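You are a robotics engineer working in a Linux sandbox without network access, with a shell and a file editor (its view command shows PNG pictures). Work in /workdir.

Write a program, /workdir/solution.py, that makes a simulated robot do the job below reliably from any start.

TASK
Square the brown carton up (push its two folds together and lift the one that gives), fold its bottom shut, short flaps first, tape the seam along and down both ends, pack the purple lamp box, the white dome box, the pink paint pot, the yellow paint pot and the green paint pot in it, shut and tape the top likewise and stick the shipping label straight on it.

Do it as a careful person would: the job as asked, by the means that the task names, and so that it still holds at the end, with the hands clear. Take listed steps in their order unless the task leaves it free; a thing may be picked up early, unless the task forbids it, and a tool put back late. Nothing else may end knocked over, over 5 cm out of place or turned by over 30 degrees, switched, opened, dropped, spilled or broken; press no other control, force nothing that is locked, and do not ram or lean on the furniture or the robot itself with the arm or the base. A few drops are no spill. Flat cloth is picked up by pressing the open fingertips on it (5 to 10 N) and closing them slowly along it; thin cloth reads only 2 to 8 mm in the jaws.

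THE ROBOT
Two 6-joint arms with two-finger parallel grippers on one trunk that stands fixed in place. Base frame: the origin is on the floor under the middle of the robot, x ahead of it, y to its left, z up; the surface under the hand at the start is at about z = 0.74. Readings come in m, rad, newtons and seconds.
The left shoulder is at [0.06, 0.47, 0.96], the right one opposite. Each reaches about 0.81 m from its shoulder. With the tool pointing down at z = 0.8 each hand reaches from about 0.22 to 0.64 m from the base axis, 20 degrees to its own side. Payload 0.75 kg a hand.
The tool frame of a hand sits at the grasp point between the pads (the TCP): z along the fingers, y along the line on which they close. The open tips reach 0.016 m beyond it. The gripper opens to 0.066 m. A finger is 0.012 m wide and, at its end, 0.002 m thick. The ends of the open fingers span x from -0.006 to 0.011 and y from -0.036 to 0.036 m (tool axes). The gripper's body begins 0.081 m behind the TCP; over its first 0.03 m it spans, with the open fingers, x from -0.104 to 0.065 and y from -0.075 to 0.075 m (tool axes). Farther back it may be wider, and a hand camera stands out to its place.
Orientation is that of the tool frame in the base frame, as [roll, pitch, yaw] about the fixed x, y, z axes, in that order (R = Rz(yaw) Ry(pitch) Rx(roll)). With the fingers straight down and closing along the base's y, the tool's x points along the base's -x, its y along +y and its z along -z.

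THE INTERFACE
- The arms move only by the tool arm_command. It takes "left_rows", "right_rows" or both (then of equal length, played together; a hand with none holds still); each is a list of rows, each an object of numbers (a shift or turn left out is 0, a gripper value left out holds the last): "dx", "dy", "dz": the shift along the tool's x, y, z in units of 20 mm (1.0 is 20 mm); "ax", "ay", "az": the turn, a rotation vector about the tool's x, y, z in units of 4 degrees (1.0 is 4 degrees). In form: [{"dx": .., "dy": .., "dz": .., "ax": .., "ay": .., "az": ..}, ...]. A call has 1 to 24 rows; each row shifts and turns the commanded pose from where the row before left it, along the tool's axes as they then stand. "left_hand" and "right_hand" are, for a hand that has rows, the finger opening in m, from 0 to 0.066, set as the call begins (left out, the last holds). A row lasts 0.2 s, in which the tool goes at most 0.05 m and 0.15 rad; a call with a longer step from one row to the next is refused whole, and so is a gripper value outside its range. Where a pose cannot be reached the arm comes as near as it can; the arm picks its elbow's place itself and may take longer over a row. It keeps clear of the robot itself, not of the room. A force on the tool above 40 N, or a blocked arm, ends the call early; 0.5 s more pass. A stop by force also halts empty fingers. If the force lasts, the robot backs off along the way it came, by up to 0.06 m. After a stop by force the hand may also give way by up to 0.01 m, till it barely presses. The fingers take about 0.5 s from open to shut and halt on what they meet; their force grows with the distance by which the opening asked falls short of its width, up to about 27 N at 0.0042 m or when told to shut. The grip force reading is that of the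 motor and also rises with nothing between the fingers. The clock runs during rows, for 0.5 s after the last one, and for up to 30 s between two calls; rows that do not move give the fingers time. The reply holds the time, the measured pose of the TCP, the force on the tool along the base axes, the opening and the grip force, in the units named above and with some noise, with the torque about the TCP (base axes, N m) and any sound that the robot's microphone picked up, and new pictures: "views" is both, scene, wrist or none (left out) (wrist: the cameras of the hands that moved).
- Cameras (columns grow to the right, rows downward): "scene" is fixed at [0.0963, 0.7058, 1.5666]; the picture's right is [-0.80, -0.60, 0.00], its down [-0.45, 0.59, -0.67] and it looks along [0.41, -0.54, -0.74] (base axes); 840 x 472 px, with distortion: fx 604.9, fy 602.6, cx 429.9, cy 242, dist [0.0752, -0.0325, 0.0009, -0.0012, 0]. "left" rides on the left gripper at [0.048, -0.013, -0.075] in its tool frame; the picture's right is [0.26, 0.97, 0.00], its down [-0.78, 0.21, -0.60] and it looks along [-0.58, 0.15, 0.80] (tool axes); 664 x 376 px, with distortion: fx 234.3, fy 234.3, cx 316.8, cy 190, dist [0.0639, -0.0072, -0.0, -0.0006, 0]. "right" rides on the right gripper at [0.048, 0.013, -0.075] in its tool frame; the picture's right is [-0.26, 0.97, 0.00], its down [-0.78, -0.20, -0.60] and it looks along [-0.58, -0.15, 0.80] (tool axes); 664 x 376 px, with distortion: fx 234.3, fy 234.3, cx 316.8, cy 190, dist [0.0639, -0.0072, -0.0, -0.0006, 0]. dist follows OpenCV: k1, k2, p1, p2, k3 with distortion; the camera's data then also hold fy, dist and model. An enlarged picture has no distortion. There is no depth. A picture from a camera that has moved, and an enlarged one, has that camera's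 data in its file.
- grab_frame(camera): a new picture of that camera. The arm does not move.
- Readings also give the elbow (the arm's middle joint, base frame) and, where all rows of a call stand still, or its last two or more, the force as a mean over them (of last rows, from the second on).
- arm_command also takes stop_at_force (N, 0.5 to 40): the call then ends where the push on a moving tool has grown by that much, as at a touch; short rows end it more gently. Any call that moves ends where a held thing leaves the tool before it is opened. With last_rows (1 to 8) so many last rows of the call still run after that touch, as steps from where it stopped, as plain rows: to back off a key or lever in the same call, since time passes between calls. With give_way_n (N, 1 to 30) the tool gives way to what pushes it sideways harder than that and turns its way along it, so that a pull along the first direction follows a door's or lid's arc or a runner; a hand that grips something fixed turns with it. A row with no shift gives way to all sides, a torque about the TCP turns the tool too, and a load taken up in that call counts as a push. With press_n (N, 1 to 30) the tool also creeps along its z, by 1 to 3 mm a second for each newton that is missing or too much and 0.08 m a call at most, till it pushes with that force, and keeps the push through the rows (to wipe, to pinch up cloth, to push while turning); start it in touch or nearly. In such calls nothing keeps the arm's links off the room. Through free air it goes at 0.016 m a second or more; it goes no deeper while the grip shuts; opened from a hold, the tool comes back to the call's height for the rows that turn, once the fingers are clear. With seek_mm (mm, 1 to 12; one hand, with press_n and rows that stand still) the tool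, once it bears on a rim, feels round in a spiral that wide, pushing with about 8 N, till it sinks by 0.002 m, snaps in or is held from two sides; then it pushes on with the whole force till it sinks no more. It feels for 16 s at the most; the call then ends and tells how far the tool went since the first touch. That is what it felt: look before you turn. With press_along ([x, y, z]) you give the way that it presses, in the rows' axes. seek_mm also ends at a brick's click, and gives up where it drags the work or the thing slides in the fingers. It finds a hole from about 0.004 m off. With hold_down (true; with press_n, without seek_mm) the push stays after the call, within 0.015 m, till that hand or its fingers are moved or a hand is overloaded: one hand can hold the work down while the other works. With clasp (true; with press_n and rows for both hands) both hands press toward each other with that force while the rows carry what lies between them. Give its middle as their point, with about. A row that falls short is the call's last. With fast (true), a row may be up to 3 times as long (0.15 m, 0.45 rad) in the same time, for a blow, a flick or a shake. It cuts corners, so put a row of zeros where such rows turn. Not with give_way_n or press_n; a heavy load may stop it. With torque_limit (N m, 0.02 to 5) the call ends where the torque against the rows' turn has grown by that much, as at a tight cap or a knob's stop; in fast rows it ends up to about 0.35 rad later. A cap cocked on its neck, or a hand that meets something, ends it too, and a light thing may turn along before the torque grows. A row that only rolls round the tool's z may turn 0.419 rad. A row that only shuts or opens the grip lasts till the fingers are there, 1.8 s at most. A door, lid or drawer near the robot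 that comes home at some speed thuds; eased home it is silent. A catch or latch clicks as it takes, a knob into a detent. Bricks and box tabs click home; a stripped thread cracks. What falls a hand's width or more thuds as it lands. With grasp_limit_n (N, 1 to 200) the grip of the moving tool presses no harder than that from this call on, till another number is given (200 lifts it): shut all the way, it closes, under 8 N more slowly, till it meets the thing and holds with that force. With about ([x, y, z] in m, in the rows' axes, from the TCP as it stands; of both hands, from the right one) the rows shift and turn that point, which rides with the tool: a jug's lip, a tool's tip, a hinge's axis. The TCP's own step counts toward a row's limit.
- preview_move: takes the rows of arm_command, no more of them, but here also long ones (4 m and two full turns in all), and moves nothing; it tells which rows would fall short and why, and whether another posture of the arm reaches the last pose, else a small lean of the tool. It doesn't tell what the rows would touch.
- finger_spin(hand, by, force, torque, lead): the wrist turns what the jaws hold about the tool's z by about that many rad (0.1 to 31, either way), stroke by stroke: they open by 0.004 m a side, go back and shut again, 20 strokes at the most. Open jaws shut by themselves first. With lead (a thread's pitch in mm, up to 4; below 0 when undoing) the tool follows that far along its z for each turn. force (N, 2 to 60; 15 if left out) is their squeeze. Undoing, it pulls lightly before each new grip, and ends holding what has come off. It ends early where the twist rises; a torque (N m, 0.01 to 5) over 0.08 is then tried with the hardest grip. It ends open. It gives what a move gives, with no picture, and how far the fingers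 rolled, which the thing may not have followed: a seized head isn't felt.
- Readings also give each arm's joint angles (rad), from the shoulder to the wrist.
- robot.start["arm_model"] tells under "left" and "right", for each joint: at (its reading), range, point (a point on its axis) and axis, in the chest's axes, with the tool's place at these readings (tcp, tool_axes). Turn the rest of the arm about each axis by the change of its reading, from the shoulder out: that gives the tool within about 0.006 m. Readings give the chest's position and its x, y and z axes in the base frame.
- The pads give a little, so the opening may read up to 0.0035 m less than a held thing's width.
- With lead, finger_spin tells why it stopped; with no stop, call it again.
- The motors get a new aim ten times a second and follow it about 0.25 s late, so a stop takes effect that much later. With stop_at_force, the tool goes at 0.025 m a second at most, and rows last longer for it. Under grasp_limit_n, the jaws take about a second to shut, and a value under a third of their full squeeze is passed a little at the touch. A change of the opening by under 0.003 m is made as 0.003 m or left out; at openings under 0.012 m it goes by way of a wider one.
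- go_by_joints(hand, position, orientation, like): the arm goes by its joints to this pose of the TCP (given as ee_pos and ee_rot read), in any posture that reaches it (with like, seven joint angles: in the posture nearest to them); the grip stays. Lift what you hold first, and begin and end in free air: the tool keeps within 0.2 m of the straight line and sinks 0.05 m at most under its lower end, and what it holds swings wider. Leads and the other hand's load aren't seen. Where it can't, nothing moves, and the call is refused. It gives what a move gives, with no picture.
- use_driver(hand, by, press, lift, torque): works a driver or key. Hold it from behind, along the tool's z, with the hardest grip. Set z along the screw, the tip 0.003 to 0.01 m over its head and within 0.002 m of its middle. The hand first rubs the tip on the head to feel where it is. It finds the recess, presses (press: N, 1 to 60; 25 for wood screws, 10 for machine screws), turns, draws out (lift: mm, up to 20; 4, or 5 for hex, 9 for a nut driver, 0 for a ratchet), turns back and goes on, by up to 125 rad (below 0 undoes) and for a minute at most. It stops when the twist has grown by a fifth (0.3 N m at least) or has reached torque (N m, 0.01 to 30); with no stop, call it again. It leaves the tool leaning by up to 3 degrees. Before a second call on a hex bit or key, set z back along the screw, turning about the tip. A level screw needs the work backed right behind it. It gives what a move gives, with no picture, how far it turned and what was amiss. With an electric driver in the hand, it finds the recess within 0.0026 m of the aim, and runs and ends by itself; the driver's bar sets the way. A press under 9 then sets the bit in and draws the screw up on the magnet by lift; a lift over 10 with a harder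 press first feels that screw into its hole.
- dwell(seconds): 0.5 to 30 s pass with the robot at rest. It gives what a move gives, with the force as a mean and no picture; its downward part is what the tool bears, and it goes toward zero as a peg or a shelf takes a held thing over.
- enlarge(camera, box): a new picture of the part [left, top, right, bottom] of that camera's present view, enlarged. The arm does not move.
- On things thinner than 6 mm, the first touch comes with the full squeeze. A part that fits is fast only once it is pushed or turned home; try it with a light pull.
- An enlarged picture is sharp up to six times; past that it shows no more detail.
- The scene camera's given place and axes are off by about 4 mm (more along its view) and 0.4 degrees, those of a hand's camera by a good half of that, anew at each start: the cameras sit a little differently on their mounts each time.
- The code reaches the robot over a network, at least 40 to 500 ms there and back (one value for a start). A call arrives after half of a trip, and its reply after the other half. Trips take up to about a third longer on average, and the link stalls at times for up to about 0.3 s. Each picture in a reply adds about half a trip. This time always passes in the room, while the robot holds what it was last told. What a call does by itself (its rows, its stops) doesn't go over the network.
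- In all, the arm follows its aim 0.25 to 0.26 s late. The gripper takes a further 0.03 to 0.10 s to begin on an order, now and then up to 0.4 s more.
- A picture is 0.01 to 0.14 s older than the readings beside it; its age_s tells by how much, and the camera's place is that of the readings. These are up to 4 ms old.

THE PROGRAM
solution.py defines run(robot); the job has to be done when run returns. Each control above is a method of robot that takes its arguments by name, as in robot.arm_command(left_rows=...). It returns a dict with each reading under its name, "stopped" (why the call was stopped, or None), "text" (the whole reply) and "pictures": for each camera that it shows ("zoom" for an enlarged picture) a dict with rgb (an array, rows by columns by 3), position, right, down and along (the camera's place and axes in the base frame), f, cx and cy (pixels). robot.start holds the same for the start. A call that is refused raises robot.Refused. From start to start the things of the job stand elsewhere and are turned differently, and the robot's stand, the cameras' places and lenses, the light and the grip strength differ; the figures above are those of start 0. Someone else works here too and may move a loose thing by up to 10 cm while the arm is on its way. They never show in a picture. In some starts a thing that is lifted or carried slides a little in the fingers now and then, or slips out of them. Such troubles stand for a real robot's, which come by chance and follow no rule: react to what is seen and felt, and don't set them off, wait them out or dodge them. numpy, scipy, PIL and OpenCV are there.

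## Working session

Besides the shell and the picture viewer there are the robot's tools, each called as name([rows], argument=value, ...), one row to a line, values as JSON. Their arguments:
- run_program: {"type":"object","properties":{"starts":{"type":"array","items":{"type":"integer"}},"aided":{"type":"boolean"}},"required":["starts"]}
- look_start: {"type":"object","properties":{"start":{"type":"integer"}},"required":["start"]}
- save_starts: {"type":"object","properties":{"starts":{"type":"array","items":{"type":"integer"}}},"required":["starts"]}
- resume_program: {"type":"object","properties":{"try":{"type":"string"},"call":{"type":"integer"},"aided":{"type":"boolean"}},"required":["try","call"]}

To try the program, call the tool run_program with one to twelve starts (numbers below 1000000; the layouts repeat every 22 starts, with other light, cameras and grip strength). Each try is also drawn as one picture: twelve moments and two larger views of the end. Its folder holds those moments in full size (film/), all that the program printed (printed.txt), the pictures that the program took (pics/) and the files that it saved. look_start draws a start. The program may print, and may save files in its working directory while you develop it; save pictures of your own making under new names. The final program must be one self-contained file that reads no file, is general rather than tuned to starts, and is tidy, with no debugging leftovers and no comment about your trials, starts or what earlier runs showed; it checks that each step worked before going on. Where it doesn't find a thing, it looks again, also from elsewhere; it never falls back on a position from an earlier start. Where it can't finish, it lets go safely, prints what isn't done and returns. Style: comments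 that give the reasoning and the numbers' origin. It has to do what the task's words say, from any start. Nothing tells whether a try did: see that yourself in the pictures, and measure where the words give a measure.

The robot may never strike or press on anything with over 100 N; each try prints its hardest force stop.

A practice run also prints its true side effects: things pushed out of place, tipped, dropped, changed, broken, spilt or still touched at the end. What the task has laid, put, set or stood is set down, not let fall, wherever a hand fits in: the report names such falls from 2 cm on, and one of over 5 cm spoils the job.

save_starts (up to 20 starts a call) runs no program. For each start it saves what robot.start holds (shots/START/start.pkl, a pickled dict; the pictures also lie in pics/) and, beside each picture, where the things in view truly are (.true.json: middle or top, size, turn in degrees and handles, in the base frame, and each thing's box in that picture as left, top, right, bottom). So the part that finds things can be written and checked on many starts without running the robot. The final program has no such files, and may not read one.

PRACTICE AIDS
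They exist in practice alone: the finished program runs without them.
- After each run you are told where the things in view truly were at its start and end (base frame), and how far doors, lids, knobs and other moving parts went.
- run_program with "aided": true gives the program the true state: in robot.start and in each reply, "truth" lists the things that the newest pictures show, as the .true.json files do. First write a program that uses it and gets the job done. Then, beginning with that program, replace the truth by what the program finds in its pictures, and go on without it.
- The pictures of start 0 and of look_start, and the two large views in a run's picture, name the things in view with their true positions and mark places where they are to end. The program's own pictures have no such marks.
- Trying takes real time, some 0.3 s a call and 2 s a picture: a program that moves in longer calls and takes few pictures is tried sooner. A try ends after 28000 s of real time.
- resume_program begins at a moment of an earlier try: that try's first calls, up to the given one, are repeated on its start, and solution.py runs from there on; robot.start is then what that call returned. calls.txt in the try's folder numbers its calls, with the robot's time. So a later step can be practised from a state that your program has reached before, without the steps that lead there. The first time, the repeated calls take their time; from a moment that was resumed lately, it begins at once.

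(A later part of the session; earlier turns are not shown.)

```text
truly, at the end (base frame, m): brown carton middle [0.472, 0.048, 0.792], turned -44.0 degrees; white dome box middle [0.44, 0.04, 0.766], turned 46.0 degrees; shipping label middle [0.381, -0.046, 0.845], turned -134.0 degrees; brown carton right top flap middle [0.468, -0.069, 0.837], turned to 93.1 degrees (shut 90.0, open 0.0); brown carton back top flap middle [0.382, -0.046, 0.843], turned to 90.4 degrees (shut 90.0, open 0.0); red tape gun middle [0.585, -0.223, 0.769], turned 10.0 degrees; brown carton back wall middle [0.352, -0.077, 0.792], turned to 90.1 degrees (shut 90.0, open 0.0); brown carton right wall middle [0.499, -0.099, 0.792], turned to 89.9 degrees (shut 90.0, open 0.0)
truly, parts that move: brown carton back bottom flap turns from 90 (shut) to 0 (open) degrees: 0 at the start, -2.4 to 90.5 on the way, 90 at the end; brown carton back wall turns from 90 (shut) to 0 (open) degrees: 178 at the start, 45 to 178 on the way, 90.1 at the end; brown carton back top flap turns from 90 (shut) to 0 (open) degrees: 0 at the start, -69.7 to 90.6 on the way, 90.4 at the end; brown carton left bottom flap turns from 90 (shut) to 0 (open) degrees: 0 at the start, 0 to 153.5 on the way, 89.7 at the end; brown carton left wall turns from 90 (shut) to 0 (open) degrees: 2 at the start, 2 to 135 on the way, 89.9 at the end; brown carton front bottom flap turns from 90 (shut) to 0 (open) degrees: 0 at the start, 0 to 90.5 on the way, 90 at the end; brown carton left top flap turns from 90 (shut) to 0 (open) degrees: 0 at the start, 0 to 156.4 on the way, 95.4 at the end; brown carton front top flap turns from 90 (shut) to 0 (open) degrees: 0 at the start, -71.9 to 90.6 on the way, 90.4 at the end
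The carton is packed, taped and labelled.

start 88: the program ran to its end; ended at 1546 s after 617 calls; force stops 0; side effects: none; picture: runs/103_start88/film.png
truly, at the start (base frame, m): brown carton middle [0.455, 0.058, 0.742], turned -84.0 degrees; purple lamp box middle [0.366, -0.296, 0.756], turned -73.0 degrees; brown carton inside top [0.41, 0.053, 0.828], turned -84.0 degrees; white dome box middle [0.5, -0.526, 0.76], turned 24.0 degrees; pink paint pot middle [0.328, 0.239, 0.76], turned -178.0 degrees; yellow paint pot middle [0.508, 0.505, 0.76], turned -12.0 degrees; green paint pot middle [0.382, 0.376, 0.76], turned -149.0 degrees; shipping label middle [0.489, 0.288, 0.815], turned -83.0 degrees; brown carton back bottom flap middle [0.379, -0.121, 0.752], turned to 0.0 degrees (shut 90.0, open 0.0); label feeder middle [0.514, 0.292, 0.777], turned -83.0 degrees; brown carton front bottom flap middle [0.361, 0.048, 0.742], turned to 0.0 degrees (shut 90.0, open 0.0); brown carton left bottom flap middle [0.362, 0.084, 0.749], turned to 0.0 degrees (shut 90.0, open 0.0); brown carton back wall middle [0.472, -0.111, 0.752], turned to 178.0 degrees (shut 90.0, open 0.0); brown carton right wall middle [0.476, -0.146, 0.745], turned to 2.0 degrees (shut 90.0, open 0.0); brown carton left wall middle [0.451, 0.093, 0.749], turned to 2.0 degrees (shut 90.0, open 0.0); brown carton back top flap middle [0.566, -0.101, 0.752], turned to 0.0 degrees (shut 90.0, open 0.0)
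truly, at the end (base frame, m): brown carton middle [0.445, 0.056, 0.792], turned -43.0 degrees; shipping label middle [0.352, -0.036, 0.845], turned -133.0 degrees; label feeder middle [0.515, 0.292, 0.777], turned -83.0 degrees; brown carton left top flap middle [0.33, 0.046, 0.835], turned to 95.5 degrees (shut 90.0, open 0.0)
truly, parts that move: brown carton back bottom flap turns from 90 (shut) to 0 (open) degrees: 0 at the start, -2.4 to 90.4 on the way, 90 at the end; brown carton front bottom flap turns from 90 (shut) to 0 (open) degrees: 0 at the start, 0 to 90.5 on the way, 90 at the end; brown carton left bottom flap turns from 90 (shut) to 0 (open) degrees: 0 at the start, 0 to 154 on the way, 89.7 at the end; brown carton back wall turns from 90 (shut) to 0 (open) degrees: 178 at the start, 45 to 178 on the way, 91 at the end; brown carton right wall turns from 90 (shut) to 0 (open) degrees: 2 at the start, 2 to 135 on the way, 89 at the end; brown carton left wall turns from 90 (shut) to 0 (open) degrees: 2 at the start, 2 to 94 on the way, 89 at the end; brown carton back top flap turns from 90 (shut) to 0 (open) degrees: 0 at the start, -73.3 to 90.6 on the way, 90.3 at the end; brown carton left top flap turns from 90 (shut) to 0 (open) degrees: 0 at the start, 0 to 156.6 on the way, 95.5 at the end
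The carton is packed, taped and labelled.

start 89: the program ran to its end; ended at 1507 s after 565 calls; force stops 0; side effects: none; picture: runs/103_start89/film.png
truly, at the start (base frame, m): brown carton middle [0.446, 0.067, 0.742], turned -75.0 degrees; purple lamp box middle [0.281, -0.249, 0.756], turned 82.0 degrees; brown carton inside top [0.403, 0.056, 0.828], turned -75.0 degrees; white dome box middle [0.345, -0.593, 0.76], turned -7.0 degrees; pink paint pot middle [0.437, 0.356, 0.76], turned -90.0 degrees; yellow paint pot middle [0.314, 0.264, 0.76], turned 47.0 degrees; green paint pot middle [0.404, 0.449, 0.76], turned 35.0 degrees; shipping label middle [0.615, 0.227, 0.815], turned -89.0 degrees; brown carton back bottom flap middle [0.4, -0.121, 0.752], turned to 0.0 degrees (shut 90.0, open 0.0); brown carton front bottom flap middle [0.355, 0.043, 0.742], turned to 0.0 degrees (shut 90.0, open 0.0); brown carton back wall middle [0.491, -0.097, 0.752], turned to 178.0 degrees (shut 90.0, open 0.0); brown carton left bottom flap middle [0.35, 0.077, 0.749], turned to 0.0 degrees (shut 90.0, open 0.0); label feeder middle [0.641, 0.227, 0.777], turned -89.0 degrees; brown carton left wall middle [0.437, 0.101, 0.749], turned to 2.0 degrees (shut 90.0, open 0.0); brown carton left top flap middle [0.523, 0.125, 0.749], turned to 0.0 degrees (shut 90.0, open 0.0); brown carton back top flap middle [0.581, -0.072, 0.752], turned to 0.0 degrees (shut 90.0, open 0.0)
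truly, at the end (base frame, m): brown carton middle [0.448, 0.058, 0.792], turned -43.0 degrees; shipping label middle [0.356, -0.034, 0.845], turned -133.0 degrees; red tape gun middle [0.432, -0.428, 0.769], turned 4.0 degrees; brown carton right top flap middle [0.446, -0.059, 0.836], turned to 94.5 degrees (shut 90.0, open 0.0); brown carton back top flap middle [0.358, -0.037, 0.843], turned to 90.3 degrees (shut 90.0, open 0.0); brown carton right wall middle [0.477, -0.088, 0.792], turned to 90.2 degrees (shut 90.0, open 0.0)
truly, parts that move: brown carton back bottom flap turns from 90 (shut) to 0 (open) degrees: 0 at the start, -2.4 to 90.5 on the way, 90 at the end; brown carton front bottom flap turns from 90 (shut) to 0 (open) degrees: 0 at the start, 0 to 90.5 on the way, 90 at the end; brown carton back wall turns from 90 (shut) to 0 (open) degrees: 178 at the start, 45 to 178 on the way, 89.8 at the end; brown carton left bottom flap turns from 90 (shut) to 0 (open) degrees: 0 at the start, 0 to 153.4 on the way, 89.7 at the end; brown carton left wall turns from 90 (shut) to 0 (open) degrees: 2 at the start, 2 to 135 on the way, 90.2 at the end; brown carton left top flap turns from 90 (shut) to 0 (open) degrees: 0 at the start, 0 to 156.1 on the way, 95.2 at the end; brown carton back top flap turns from 90 (shut) to 0 (open) degrees: 0 at the start, -75.9 to 90.6 on the way, 90.3 at the end; brown carton front top flap turns from 90 (shut) to 0 (open) degrees: 0 at the start, -72.5 to 90.5 on the way, 90.4 at the end
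Trouble: a move was stopped (stopped in row 5 (left hand): the held thing left the tool; the commanded pose is now the measured one).
The carton is packed, taped and labelled.

start 90: the program ran to its end; ended at 1650 s after 616 calls; force stops 1, the hardest at 40 N; side effects: none; picture: runs/103_start90/film.png
truly, at the start (base frame, m): brown carton middle [0.37, 0.013, 0.742], turned -81.0 degrees; purple lamp box middle [0.306, -0.344, 0.756], turned -106.0 degrees; brown carton inside top [0.325, 0.006, 0.828], turned -81.0 degrees; white dome box middle [0.304, -0.583, 0.76], turned -85.0 degrees; pink paint pot middle [0.445, 0.306, 0.76], turned 92.0 degrees; yellow paint pot middle [0.284, 0.485, 0.76], turned -89.0 degrees; green paint pot middle [0.377, 0.206, 0.76], turned -167.0 degrees; shipping label middle [0.587, 0.2, 0.815], turned -65.0 degrees; brown carton front bottom flap middle [0.277, -0.002, 0.742], turned to 0.0 degrees (shut 90.0, open 0.0); brown carton left bottom flap middle [0.275, 0.033, 0.749], turned to 0.0 degrees (shut 90.0, open 0.0); brown carton back bottom flap middle [0.304, -0.17, 0.752], turned to 0.0 degrees (shut 90.0, open 0.0); brown carton left wall middle [0.364, 0.048, 0.749], turned to 2.0 degrees (shut 90.0, open 0.0); brown carton back wall middle [0.397, -0.155, 0.752], turned to 178.0 degrees (shut 90.0, open 0.0); brown carton right bottom flap middle [0.314, -0.204, 0.745], turned to -0.0 degrees (shut 90.0, open 0.0); brown carton right wall middle [0.402, -0.189, 0.745], turned to 2.0 degrees (shut 90.0, open 0.0); brown carton left top flap middle [0.453, 0.062, 0.749], turned to 0.0 degrees (shut 90.0, open 0.0)
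truly, at the end (base frame, m): brown carton middle [0.448, 0.06, 0.792], turned -43.0 degrees; shipping label middle [0.422, 0.035, 0.845], turned -137.0 degrees; brown carton left top flap middle [0.33, 0.051, 0.835], turned to 95.7 degrees (shut 90.0, open 0.0); label feeder middle [0.61, 0.211, 0.777], turned -65.0 degrees
truly, parts that move: brown carton front bottom flap turns from 90 (shut) to 0 (open) degrees: 0 at the start, 0 to 90.5 on the way, 90 at the end; brown carton left bottom flap turns from 90 (shut) to 0 (open) degrees: 0 at the start, 0 to 153 on the way, 89.7 at the end; brown carton back bottom flap turns from 90 (shut) to 0 (open) degrees: 0 at the start, -2.4 to 90.5 on the way, 90 at the end; brown carton left wall turns from 90 (shut) to 0 (open) degrees: 2 at the start, 2 to 135 on the way, 90.1 at the end; brown carton back wall turns from 90 (shut) to 0 (open) degrees: 178 at the start, 45 to 178 on the way, 89.9 at the end; brown carton right bottom flap turns from 90 (shut) to 0 (open) degrees: -0 at the start, -0 to 152.1 on the way, 89.7 at the end; brown carton right wall turns from 90 (shut) to 0 (open) degrees: 2 at the start, 2 to 135 on the way, 90.1 at the end; brown carton left top flap turns from 90 (shut) to 0 (open) degrees: 0 at the start, 0 to 156.4 on the way, 95.7 at the end
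The carton is packed, taped and labelled.

start 91: the program ran to its end; ended at 1688 s after 580 calls; force stops 0; side effects: none; picture: runs/103_start91/film.png
truly, at the start (base frame, m): purple lamp box middle [0.393, -0.333, 0.756], turned -62.0 degrees; brown carton inside top [0.439, 0.016, 0.828], turned -98.0 degrees; white dome box middle [0.396, -0.559, 0.76], turned 169.0 degrees; pink paint pot middle [0.464, 0.237, 0.76], turned -103.0 degrees; green paint pot middle [0.38, 0.273, 0.76], turned -134.0 degrees; shipping label middle [0.666, 0.187, 0.815], turned -79.0 degrees; brown carton back bottom flap middle [0.365, -0.145, 0.752], turned to 0.0 degrees (shut 90.0, open 0.0); brown carton right bottom flap middle [0.364, -0.18, 0.745], turned to -0.0 degrees (shut 90.0, open 0.0); brown carton back wall middle [0.458, -0.158, 0.752], turned to 178.0 degrees (shut 90.0, open 0.0); brown carton front bottom flap middle [0.39, 0.023, 0.742], turned to 0.0 degrees (shut 90.0, open 0.0); brown carton right wall middle [0.453, -0.193, 0.745], turned to 2.0 degrees (shut 90.0, open 0.0); brown carton left bottom flap middle [0.399, 0.058, 0.749], turned to 0.0 degrees (shut 90.0, open 0.0); brown carton left wall middle [0.488, 0.045, 0.749], turned to 2.0 degrees (shut 90.0, open 0.0); brown carton back top flap middle [0.551, -0.172, 0.752], turned to 0.0 degrees (shut 90.0, open 0.0); brown carton right top flap middle [0.542, -0.206, 0.745], turned to -0.0 degrees (shut 90.0, open 0.0); brown carton front top flap middle [0.576, -0.004, 0.742], turned to 0.0 degrees (shut 90.0, open 0.0)
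truly, at the end (base frame, m): brown carton middle [0.479, 0.059, 0.792], turned -44.0 degrees; shipping label middle [0.387, -0.033, 0.845], turned -133.0 degrees; brown carton left top flap middle [0.364, 0.05, 0.835], turned to 95.7 degrees (shut 90.0, open 0.0)
truly, parts that move: brown carton back bottom flap turns from 90 (shut) to 0 (open) degrees: 0 at the start, -2.4 to 90.4 on the way, 90 at the end; brown carton right bottom flap turns from 90 (shut) to 0 (open) degrees: -0 at the start, -0 to 152.1 on the way, 89.7 at the end; brown carton back wall turns from 90 (shut) to 0 (open) degrees: 178 at the start, 45 to 178 on the way, 91.5 at the end; brown carton front bottom flap turns from 90 (shut) to 0 (open) degrees: 0 at the start, 0 to 90.4 on the way, 90 at the end; brown carton right wall turns from 90 (shut) to 0 (open) degrees: 2 at the start, 2 to 135 on the way, 88.5 at the end; brown carton left bottom flap turns from 90 (shut) to 0 (open) degrees: 0 at the start, 0 to 153.4 on the way, 89.7 at the end; brown carton left wall turns from 90 (shut) to 0 (open) degrees: 2 at the start, 2 to 94 on the way, 88.5 at the end; brown carton back top flap turns from 90 (shut) to 0 (open) degrees: 0 at the start, -69.5 to 90.5 on the way, 90.3 at the end
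The carton is packed, taped and labelled.

start 92: the program ran to its end; ended at 1544 s after 591 calls; force stops 0; side effects: none; picture: runs/103_start92/film.png
truly, at the start (base frame, m): purple lamp box middle [0.35, -0.338, 0.756], turned 105.0 degrees; brown carton inside top [0.413, 0.009, 0.828], turned -104.0 degrees; white dome box middle [0.393, -0.492, 0.76], turned 2.0 degrees; pink paint pot middle [0.398, 0.329, 0.76], turned 32.0 degrees; yellow paint pot middle [0.552, 0.426, 0.76], turned 156.0 degrees; green paint pot middle [0.443, 0.518, 0.76], turned -97.0 degrees; shipping label middle [0.521, 0.289, 0.815], turned -88.0 degrees; brown carton back bottom flap middle [0.326, -0.145, 0.752], turned to 0.0 degrees (shut 90.0, open 0.0); brown carton front bottom flap middle [0.366, 0.02, 0.742], turned to 0.0 degrees (shut 90.0, open 0.0); brown carton left bottom flap middle [0.378, 0.054, 0.749], turned to 0.0 degrees (shut 90.0, open 0.0); brown carton right bottom flap middle [0.321, -0.18, 0.745], turned to -0.0 degrees (shut 90.0, open 0.0); brown carton back wall middle [0.417, -0.167, 0.752], turned to 178.0 degrees (shut 90.0, open 0.0); label feeder middle [0.547, 0.29, 0.777], turned -88.0 degrees; brown carton left wall middle [0.465, 0.033, 0.749], turned to 2.0 degrees (shut 90.0, open 0.0); brown carton right wall middle [0.409, -0.201, 0.745], turned to 2.0 degrees (shut 90.0, open 0.0); brown carton back top flap middle [0.508, -0.189, 0.752], turned to 0.0 degrees (shut 90.0, open 0.0)
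truly, at the end (base frame, m): brown carton middle [0.461, 0.058, 0.792], turned -43.0 degrees; shipping label middle [0.371, -0.033, 0.845], turned -133.0 degrees; label feeder middle [0.547, 0.29, 0.777], turned -88.0 degrees; brown carton left top flap middle [0.344, 0.048, 0.835], turned to 95.5 degrees (shut 90.0, open 0.0)
truly, parts that move: brown carton back bottom flap turns from 90 (shut) to 0 (open) degrees: 0 at the start, -2.4 to 90.5 on the way, 90 at the end; brown carton front bottom flap turns from 90 (shut) to 0 (open) degrees: 0 at the start, 0 to 90.5 on the way, 90 at the end; brown carton left bottom flap turns from 90 (shut) to 0 (open) degrees: 0 at the start, 0 to 154.3 on the way, 89.7 at the end; brown carton right bottom flap turns from 90 (shut) to 0 (open) degrees: -0 at the start, -0 to 151.4 on the way, 89.7 at the end; brown carton back wall turns from 90 (shut) to 0 (open) degrees: 178 at the start, 45 to 178 on the way, 90 at the end; brown carton left wall turns from 90 (shut) to 0 (open) degrees: 2 at the start, 2 to 135 on the way, 90 at the end; brown carton right wall turns from 90 (shut) to 0 (open) degrees: 2 at the start, 2 to 135 on the way, 90 at the end; brown carton back top flap turns from 90 (shut) to 0 (open) degrees: 0 at the start, -70.7 to 90.5 on the way, 90.2 at the end
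Trouble: the dome is not in the right hand as it should be.
The carton is packed, taped and labelled.
```

```bash
cd /workdir && ls runs | tail -20 && ls runs/103_start82 && cat runs/103_start82/printed.txt | tail -40
```

```text
101_start74
101_start75
101_start76
101_start77
101_start80
102_start60
102_start75
102_start80
103_start81
103_start82
103_start83
103_start84
103_start85
103_start86
103_start87
103_start88
103_start89
103_start90
103_start91
103_start92
calls.txt
film
film.png
pics
printed.txt
solution.py
Trouble: the lamp is not in the right hand as it should be.
Trouble: the lamp was moved.
Trouble: neither hand can move the lamp.
Trouble: a move was stopped (stopped in row 5 (left hand): the force on the tool passed its limit at 44 N (the readings are from after the stop); the commanded pose is now the measured one).
Trouble: a flap does not give.
Trouble: the carton is not as it should be.
Trouble: the carton is not as it should be.
Trouble: the carton is not as it should be.
Trouble: the carton is not as it should be.
Trouble: the carton is not as it should be.
Trouble: the carton is not as it should be.
Stopped, as the step failed each time. Not done: fold the short top flaps, fold the long top flaps, tape the top, stick the label on.
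```

```bash
cd /workdir && cat src/k_flaps.py
```

```text
# ---------------------------------------------------------------- the flaps

class Folding(Turning):

    def flap_track(self, hand, wall, opposite, angles, radius, opening):
        """Joint angles with which the fingertips push a flap through these angles; open ones both bear on it at first."""
        end, sense, stages = self.carton.end_up, np.sign(angles[-1] - angles[0]), []
        inward = self.carton.wall(wall)[0].R[:, 1]
        other_half = Slab(Pose(self.carton.deck.p + inward * 0.2 + Z * 0.1, axes_zy(Z, inward)), (0.15, 0.2, 0.25))
        room, to_other = self.obstacles(hand, ["carton"], other_arm=False), self.gaps(hand, [other_half], opening)
        entry = [(angles[0], 0.03, 0.015)] if sense > 0 else [(angles[0], 0.018, 0.05), (angles[0], 0.018, 0)]
        for angle, off, up in entry + [(angle, 0, 0) for angle in angles]:
            carton = self.carton.folded({(wall, end): angle, (opposite, end): angle})
            frame, _ = carton.flap(wall, end)
            # Where the tips cannot get at the flap's face, the fingers' flank may push its edge.
            flank = angle < -10 if sense > 0 else angle > -40
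            push, R = sense * frame.R[:, 1], carton.deck.R @ leanings()
            if opening and angle < 50:
                skew, lean, roll = grid([-15, 0, 15], np.arange(-60, 61, 5) + angle, [-90, 90])
                R = frame.R @ turn(Y, skew) @ turn(X, lean) @ DOWN @ turn(Z, roll)
            # Spread fingers stay roughly along the crease, as a wide roll of them would swing the carton round.
            R = R[(R[..., 2] @ push > (-0.3 if flank else 0.35)) & (np.abs(R[..., 1] @ frame.R[:, 0]) >= 0.65 * (opening > 0))]
            slabs = carton.slabs()
            own = [slab for slab in slabs if slab.name in ((wall, end), (wall, 0))]
            to_own = self.gaps(hand, own, opening, tips=2)
            to_rest = self.gaps(hand, room + [slab for slab in slabs if slab not in own], opening)
            least = (0.004 if up else -0.002) if off else -0.016 if flank else -0.0025
            stages.append((touching(frame((0, -sense * (BOARD / 2 + off), radius + up)), push, R, opening), 0.5 * (1 - R[..., 2] @ push),
                           lambda q, a=to_own, b=to_rest, least=least:
                           crowding(a(q), least, max(least, -0.003) + 0.006) / 4 + crowding(b(q), 0.003)
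                           + crowding(to_other(q), 0.008, 0.016)))
        track, _ = best_chain(self.arms[hand], stages)
        log("flap", hand, wall, round(_, 2), [np.round(self.carton.deck.R.T @ forward(hand, q).R[:, 2], 1).tolist() for q in track])
        return track

    def push_flaps(self, walls, angles, radius, rest, force=0.0, openings=(0.0, 0.0)):
        """Fold two facing flaps together, so that their pushes cancel, and let their creases set."""
        end, sense = self.carton.end_up, np.sign(angles[-1] - angles[0])
        walls = dict(zip(HANDS, sorted(walls, key=lambda name: -self.carton.wall(name)[0].p[1])))
        tracks = {hand: self.flap_track(hand, walls[hand], walls[OTHER[hand]], angles, radius, opening) for hand, opening in zip(HANDS, openings)}
        for hand, opening in zip(HANDS, openings):
            self.go(hand, tracks[hand][0], opening)
        self.confirm_carton()
        poses = {hand: [forward(hand, q) for q in track] for hand, track in tracks.items()}
        self.carton = self.carton.folded({(wall, end): 0.7 * rest for wall in walls.values()})        # a guess, should this fail
        self.move(poses["left"][1:], poses["right"][1:], speed=0.06, spin=25)
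        # The creases hold the soft arms back, so these lean on harder till the tips are there.
        pushes = {hand: sense * self.carton.folded({(wall, end): angles[-1]}).flap(wall, end)[0].R[:, 1] for hand, wall in walls.items()}
        forces = dict.fromkeys(HANDS, 0.0)
        for _ in range(4):
            lags = {hand: (poses[hand][-1](TIP) - self.at(hand)(TIP)) @ pushes[hand] for hand in HANDS}
            log("lags", np.round([lag * 1000 for lag in lags.values()], 1), np.round(list(forces.values()), 1))
            if max(lags.values()) < 0.002 or max(forces.values()) >= force:
                break
            forces = {hand: np.clip(forces[hand] + lags[hand] * 600, 0, force) for hand in HANDS}
            self.move(*(self.arms[hand].pressing(tracks[hand][-1], forces[hand] * pushes[hand]) for hand in HANDS), speed=0.03, hold=1)
        self.note("pushed")
        self.call("dwell", seconds=15)
        # The hands go back the same way until the flaps have left them, and then up.
        back = [i - len(angles) for i, angle in enumerate(angles) if sense * (angle - rest) > -30][::-1][1:]
        self.move(*([poses[hand][i] for i in back] + [poses[hand][back[-1]].shifted(Z * 0.04)] for hand in HANDS), speed=0.06, spin=25)
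        self.carton = self.carton.folded({(wall, end): rest for wall in walls.values()})
        # A crease alone leaves the tips 5 to 9 mm short, and less than 2 mm once they lean on it.
        if max(lags.values()) > (0.008 if force else 0.015):
            raise Trouble("a flap does not give")

    def long_flaps(self):
        return [self.carton.flaps[wall, self.carton.end_up] for wall in LONG_WALLS]

    def splay(self):
        """Bend the long flaps outward, since a hand does not fit between them."""
        if max(self.long_flaps()) > -30:
            # The fingers are open, for between two single tips the light carton would swing round.
            self.push_flaps(LONG_WALLS, (0, -20, -40, -60, -78), 0.062, SPLAYED, openings=(OPEN, OPEN))
            self.look_round()
        if max(self.long_flaps()) > -30:
            raise Trouble("a long flap still stands up")

    def fold_short_flaps(self):
        # Between two single tips an open tube may shear shut, so for that the left fingers are spread.
        self.push_flaps(SHORT_WALLS, (-5, 20, 45, 70, 90, 110, 125, 140, 150), 0.05, 90, 14, (0.0 if self.carton.shut else 0.04, 0.0))

    def fold_long_flaps(self):
        splayed = min(self.long_flaps())
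        self.push_flaps(LONG_WALLS, (*np.arange(splayed - 5, -14, 15), -5, 20, 45, 70, 97), 0.06, CREASED)
```

```bash
cd /workdir && cat src/p_job.py && cat src/h_carry.py
```

```text
# ------------------------------------------------------------------ the job

TRIES = 7


class Job(Labelling):

    def withdraw(self):
        """Let go of everything safely and bring the hands clear."""
        for hand in HANDS:
            arm = self.arms[hand]
            if arm.carried and not self.has(hand, arm.carried):
                # It has slipped out, and is to be looked for below the hand.
                self.fallen.add(arm.carried)
                below = self.taken[0].shifted((arm.aim.p - forward(hand, self.taken[2]).p) * [1, 1, 0])
                inside = self.carton.deck.inv() * below
                if self.carton.shut and self.carton.end_up > 0 and arm.carried in ITEMS and (np.abs(inside.p[:2]) < (LONG / 2, WIDE / 2)).all():
                    self.packed[arm.carried] = inside.shifted(2 * BOARD * Z)
                else:
                    self.things[arm.carried] = below
                arm.unload()
            if np.abs(arm.q - self.rests[hand]).max() > 0.2 and not arm.carried:
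                arm.unload()
                self.grip(hand, min(self.opening(hand) + 0.012, OPEN))
                self.back_off(hand)
        for hand in HANDS:
            if self.arms[hand].carried:
                self.back_off(hand)
                self.park(OTHER[hand])
                if self.arms[hand].carried == "gun":
                    self.put_gun_back()
                else:
                    self.set_down(hand, *self.taken)

    def back_off(self, hand):
        """Draw a hand back along its fingers or upward, whichever has more room."""
        arm, here = self.arms[hand], self.at(hand)
        outward = np.array([unit(Z * up - here.R[:, 2] * (1 - up)) for up in ((1,) if arm.carried else (0, 0.3, 0.6, 1))])
        gaps = self.gaps(hand, self.obstacles(hand), self.opening(hand))
        try:
            track = best_track(arm, stack([here.shifted(outward * way) for way in (0.02, 0.06)]),
                               lambda q, k: 4 - 100 * gaps(q), near=50 * arm.q)[1]
            self.move(**{hand: forward(hand, track[-1])}, speed=0.06)
        except Trouble:
            pass

    def attempt(self, step, *arguments):
        """Do a step from a fresh look at the table; if it goes wrong, let go and begin it again."""
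        self.leeway = 0.0
        for self.tries in range(TRIES):
            try:
                if self.tries:
                    self.withdraw()
                self.look_round()
                self.save(f"{step.__name__}{''.join(map(str, arguments))}_{self.carton.end_up * self.carton.stands}_{self.tries}")
                if step != self.square:
                    self.clear(WORK_SPACE)
                return step(*arguments)
            except Trouble as trouble:
                print(f"Trouble: {trouble}.")
                self.trouble(trouble)
                if isinstance(trouble, NoRoom):
                    self.leeway = min(self.leeway + 0.004, 0.012)
        raise Trouble("the step failed each time")

    def steps(self):
        """What is to be done, in order: its words, its method and that method's arguments."""
        def shutting(end):
            return [(f"fold the short {end} flaps", self.fold_short_flaps), (f"fold the long {end} flaps", self.fold_long_flaps),
                    (f"tape the {end}", self.tape)]
        return [("square the carton", self.square), ("stand it bottom up", self.stand_up, -1), *shutting("bottom"),
                ("lay it on its side", self.lay_down), ("stand it upright", self.stand_up, 1), ("spread its long flaps", self.splay),
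                *[(f"pack the {name} {'box' if name in ('lamp', 'dome') else 'pot'}", self.pack, name) for name in ITEMS],
                ("move the goods clear of the flaps", self.make_way), *shutting("top"), ("stick the label on", self.label)]


def run(robot):
    job = Job(robot)
    steps = job.steps()
    try:
        job.survey()
        while steps:
            job.attempt(*steps[0][1:])
            steps.pop(0)
        print("The carton is packed, taped and labelled.")
    except Trouble as trouble:
        print(f"Stopped, as {trouble}. Not done: {', '.join(step[0] for step in steps)}.")
        with suppress(Trouble):
            job.withdraw()
            for hand in HANDS:
                job.park(hand)


# ------------------------------------------------------- moving the goods

WORK_SPACE = [block((200, 640), (-220, 250), (740, 800))]
# For each of the goods its place on the carton's floor and where it comes down (mm, along and across
# the seam), and its turn. They keep to the middle, since the short flaps swing far down while they are creased.
SLOTS = {"lamp": ((-35, -32), (-31, -20), 90), "dome": ((19, -59), (25, -47), 0), "pink": ((-23, 62), (-23, 53), 0),
         "yellow": ((15, -9), (22, 1), 0), "green": ((23, 38), (31, 46), 0)}
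FLOOR = 2 * BOARD - 2 * DECK      # the inside of the bottom, from the deck
WIDTHS = {"gun": 0.023, **{name: SIZES[name][1] / 1000 for name in ITEMS}}
GRIP_DEPTH = 0.013                # the fingertips go this far below a thing's top; higher up the fingers are thick


def room_round(name, poses, others):
    """How near a thing would come to a shape, at each of these poses."""
    parts = Shape.of(PARTS[name])
    return Shape(poses[:, None](parts.p), poses.R[:, None] @ parts.R, parts.half).gaps(others, 0.06)


class Carrying(Cell):

    def plan_carry(self, name, goals, price, way_down, leans):
        """The best hand, opening and grip to move a thing to one of these poses, and the tracks at both ends.

        With way_down it comes down at that point, and slides on from there."""
        width, height = np.array(SIZES[name][1:]) / 1000
        spins = Pose(R=turn(Z, np.arange(0, 360, SYMMETRY[name])))
        which, spin = grid(np.arange(len(goals.p)), np.arange(len(spins.p)))
        picks, places, found = self.things[name] * spins, goals[which] * spins[spin], []
        aside = 0 if way_down is None else way_down - places.p
        for hand in HANDS:
            arm, others = self.arms[hand], self.obstacles(hand, [name, "contents"], other_arm=False)
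            fingers, body = (self.gaps(hand, others, width + 0.006, tips=tips) for tips in (0, len(FINGER)))
            # What is packed already just slides aside, so the fingers may brush it.
            goods = self.gaps(hand, self.room + self.contents(), width + 0.006)
            for lean, play in zip(*grid(leans, [0.02, 0.01])):
                # Leaning fingers reach a little past the middle, so that their pads bear on a round thing too.
                R, opening = turn(Y, lean) @ DOWN, min(width + play, OPEN)
                grip = tip_at(vec(0.005 * R[0, 2], 0, height / 2 - GRIP_DEPTH), R)
                take, put, empty = picks * grip, places * grip, self.gaps(hand, others, opening, tips=1)
                try:
                    _, pick, one = best_track(arm, stack([take.shifted(Z * 0.06), take]), lambda q, k: crowding(empty(q), 0.001, 0.012),
                                              2 * np.abs(take.R[:, 2, 1]))
                    _, place, two = best_track(arm, stack([put.shifted(aside + Z * up) for up in (self.headroom(), 0.04, 0)] + [put]),
                                               lambda q, k: crowding(fingers(q), -0.005, 0.004) / 3 + crowding(body(q), 0.002, 0.016)
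                                               + crowding(goods(q), -0.014, 0.004), np.asarray(price)[which], near=pick[1])
                    found.append((one + two + (lean / 30) ** 2 - 200 * play, hand, opening, grip, pick, place))
                    log("  carry", name, hand, lean, round(one, 2), round(two, 2))
                except Trouble:
                    pass
        if not found:
            raise NoRoom(f"neither hand can move the {name}")
        return min(found, key=lambda f: f[0])[1:]

    def headroom(self):
        return 0.14 if self.carton.stands else 0.06

    def has(self, hand, name):
        """Whether the jaws stand at this thing's width. The pads give by up to 3.5 mm, and the gun may lever them apart."""
        return -0.006 < self.opening(hand) - WIDTHS[name] < (0.016 if name == "gun" else 0.004)

    def holds(self, hand, name):
        if not self.has(hand, name):
            raise Trouble(f"the {name} is not in the {hand} hand as it should be")

    def pick_up(self, hand, name, opening, grip, track):
        arm = self.arms[hand]
        self.go(hand, track[0], opening)
        take = self.see_thing(name, hand) * forward(hand, track[1])
        self.move(**{hand: take}, speed=0.08)
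        self.settle(hand)
        self.grip(hand, 0.0)
        self.held(hand, name, "gripped")
        self.holds(hand, name)
        if not tipped(self.things[name]):
            self.see_thing(name, hand, in_jaws=True)
        self.taken = self.things.pop(name), arm.solve(take.shifted(Z * 0.06)), arm.q
        arm.carried, arm.load, arm.weight = name, placed(grip.inv(), PARTS[name]), (0.6, TIP)
        self.move(**{hand: take.shifted(Z * 0.06)}, speed=0.1)
        self.held(hand, name, "lifted")
        self.holds(hand, name)

    def set_down(self, hand, place, above, on, aside=np.zeros(3)):
        """Bring what the hand carries to its place; it comes down `aside` of that, and slides into it."""
        arm, goal = self.arms[hand], forward(hand, on)
        name = arm.carried
        self.go(hand, above)
        self.held(hand, name, "over")
        self.holds(hand, name)
        self.move(**{hand: goal.shifted(aside + Z * 0.045)}, speed=0.1)
        self.settle(hand)
        self.move(**{hand: [goal.shifted(aside + Z * 0.007), goal.shifted(Z * 0.004), goal]}, speed=0.04)
        # The joints' friction leaves the hand a little short.
        self.move(**{hand: goal.shifted(np.clip(goal.p - self.at(hand).p, -0.005, 0.005))}, speed=0.03)
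        self.held(hand, name, "placed")
        log("placed high", name, round((self.at(hand).p[2] - goal.p[2]) * 1000, 1))
        self.holds(hand, name)
        # Fingers that rest on a neighbour keep a thing up to 15 mm high; on top of one, it is 30 mm or more.
        if self.at(hand).p[2] - goal.p[2] > 0.018:
            self.move(**{hand: [goal.shifted(aside + Z * 0.05), forward(hand, above)]}, speed=0.08)
            raise Trouble(f"the {name} came down on something")
        self.things[name] = place
        arm.unload()
        self.grip(hand, WIDTHS[name] + 0.007)
        self.move(**{hand: [goal.shifted(Z * 0.05), forward(hand, above)]}, speed=0.1)

    def carry(self, name, goals, price, leans, way_down=None):
        """Move a thing to the best of these poses. Tells which hand did it."""
        hand, opening, grip, pick, place = self.plan_carry(name, goals, price, way_down, leans)
        self.park(OTHER[hand])
        self.pick_up(hand, name, opening, grip, pick)
        beside, on = forward(hand, place[-2]), forward(hand, place[-1])
        self.set_down(hand, on * grip.inv(), place[0], place[-1], beside.p - on.p)
        return hand

    def clear(self, space):
        """Set aside those of the goods that stand in this space, and stand up any that lie on their side."""
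        space = Shape.of([slab for slab in space if slab.corners()[:, 2].min() < TABLE + 0.06])
        for name in sorted(set(ITEMS) - set(self.packed), key=lambda name: -abs(self.things[name].p[1])):
            here = self.things[name]
            if room_round(name, here[None], space)[0] > 0.012 and not tipped(here):
                continue
            x, y, yaw = grid(np.arange(self.edge + 0.03, 0.62, 0.015), np.arange(0.2, 0.56, 0.015) * np.sign(here.p[1]),
                             np.arange(0, SYMMETRY[name], 30))
            spots = Pose(np.c_[x, y, 0 * x + TABLE + HEIGHTS[name]], turn(Z, yaw))
            half = np.abs(spots.R[:, 0]) @ SIZES[name] / 2000
            others = Shape.of(self.obstacles("left", (name, "carton"), other_arm=False)[1:])
            price = (crowding(room_round(name, spots, space), 0.015, 0.03) + crowding(room_round(name, spots, others), 0.015, 0.055) / 3
                     + 4 * np.linalg.norm(spots.p - here.p, axis=1) + crowding(x - half - self.edge, 0, 0.03) / 6)
            best = np.argsort(price)[:40:4]
            log("clear", name, here.p, spots.p[best[0]], price[best[0]])
            # A pot that lies is taken with the fingers leaning one way and set down with them leaning the other.
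            # For that its lid has to face the robot; if it does not, the pot is turned round first.
            if tipped(here) and here.R[0, 2] > -0.3:
                self.carry(name, Pose(spots.p[best] + Z * 0.003, turn(Y, [-90] * len(best))), price[best], (-90, -75, 75, 90))
            self.carry(name, spots[best], price[best], np.outer([-1, 1], [30, 45, 60]).ravel() if tipped(here) else (-20, 0, 20))

    def pack(self, name):
        if name in self.packed:       # it slipped out of the hand over the carton
            return
        (*places, yaw), deck = SLOTS[name], self.carton.deck
        slot, way_down = np.c_[np.array(places) / 1000, [FLOOR + HEIGHTS[name]] * 2]
        # What is packed already may have come to lie in the way down, which is then shifted clear of it.
        shifts = np.stack(grid(np.arange(-6, 7) * 0.002, np.arange(-3, 4) * 0.002, [0]), -1)
        others = Shape.of(self.contents() + [slab for slab in self.carton.slabs() if slab.name[1] == 0])
        gaps = np.minimum(room_round(name, deck * Pose(way_down + shifts, turn(Z, yaw)), others), 0.007 + 0.003 * self.tries)
        way_down = way_down + shifts[np.argmax(gaps - 0.3 * np.linalg.norm(shifts, axis=1))]
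        log("way down", name, way_down)
        # If the hand cannot get as far as the slot, the thing stays nearer to where it comes down.
        goals = deck * Pose(np.linspace(slot, way_down, 3), turn(Z, yaw))
        hand = self.carry(name, goals, (0, 3, 6), range(-45, 46, 5), deck(way_down))
        self.packed[name] = deck.inv() * self.things.pop(name)
        self.see_goods(hand)

    def see_goods(self, hand):
        """Look straight down into the carton, past the open fingers, and measure what is in it."""
        deck = self.carton.deck
        height, roll = grid([0.2, 0.23], np.arange(0, 360, 15))
        poses = deck * Pose(np.outer(height, Z), turn(Z, roll) @ DOWN @ turn(Y, 14)) * Pose(-CAMERA)
        gaps = self.gaps(hand, self.obstacles(hand), OPEN)
        self.go(hand, best_track(self.arms[hand], poses[:, None], lambda q, k: crowding(gaps(q)), near=self.arms[hand].q)[1][0], OPEN)
        view = self.look(hand)
        for name, pose in self.packed.items():
            seen = find_thing(name, [view], deck * pose)
            if seen and seen.gap(deck * pose)[0] < 0.03:
                self.packed[name] = deck.inv() * seen
            self.saw_packed(name, seen)

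    def outer_edge(self, name):
        """How far from the middle a packed thing reaches along the seam."""
        pose, size = self.packed[name], np.array(SIZES[name]) / 1000
        return abs(pose.p[0]) + (size[0] if name in POTS else np.abs(pose.R[0]) @ size) / 2

    def jut(self, name):
        """How far a packed thing stands in the arc that a short flap's edge sweeps. It may stand on a bottom flap."""
        drop = HALF_SHORT_WALL - DECK - FLOOR - BOARD - SIZES[name][2] / 1000
        return self.outer_edge(name) - LONG / 2 + np.sqrt(FLAP ** 2 - drop ** 2)

    def tuck(self, name):
        """Rake a packed thing toward the middle with the shut fingers."""
        (x, y, _), deck, way = self.packed[name].p, self.carton.deck, self.jut(name) + 0.003
        out, rim = np.sign(x) * deck.R[:, 0], deck((np.sign(x) * self.outer_edge(name), y, FLOOR + SIZES[name][2] / 1000))
        R, tips = deck.R @ leanings(50, 5), np.concatenate([block(x, (-thick, thick), z).corners() for x, thick, z in FINGER[:3]])
        tips = (tips - TIP) @ np.swapaxes(R, 1, 2) - Z * GRIP_DEPTH
        touch = tip_at(rim - Z * GRIP_DEPTH - np.outer(np.where(tips[..., 2] < 0.002, tips @ out, 0).min(1), out), R)
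        steps = stack([touch.shifted(out * off + Z * up) for off, up in ((0, 0.1), (0.009, 0.03), (0.009, 0), (-way, 0))])
        found = []
        for hand in HANDS:
            gaps = self.gaps(hand, self.room + self.carton.slabs(), 0.0)
            with suppress(Trouble):
                _, track, cost = best_track(self.arms[hand], steps, lambda q, k: crowding(gaps(q), 0.0, 0.012), 10 * (1 + R[:, 2, 2]))
                found.append((cost, track, hand))
        if not found:
            raise NoRoom(f"the {name} cannot be reached in the carton")
        _, track, hand = min(found, key=lambda f: f[0])
        log("tuck", name, way, hand, _)
        poses = [forward(hand, q) for q in track]
        self.park(OTHER[hand])
        self.go(hand, track[0], 0.0)
        for pose, speed in zip(poses[1:], (0.1, 0.04, 0.02)):
            self.move(**{hand: pose}, speed=speed)
            self.settle(hand)
        self.move(**{hand: [poses[3].shifted(out * 0.005), poses[1], poses[0]]}, speed=0.08)
        self.packed[name] = self.packed[name].shifted(-np.sign(x) * way * X)

    def make_way(self):
        """See that the goods leave the short flaps room, by a little more than a measurement errs."""
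        for _ in range(5):
            self.see_goods("left")
            name = max(self.packed, key=self.jut)
            if self.jut(name) < -0.0015:
                return
            self.tuck(name)
            self.look_round()
```

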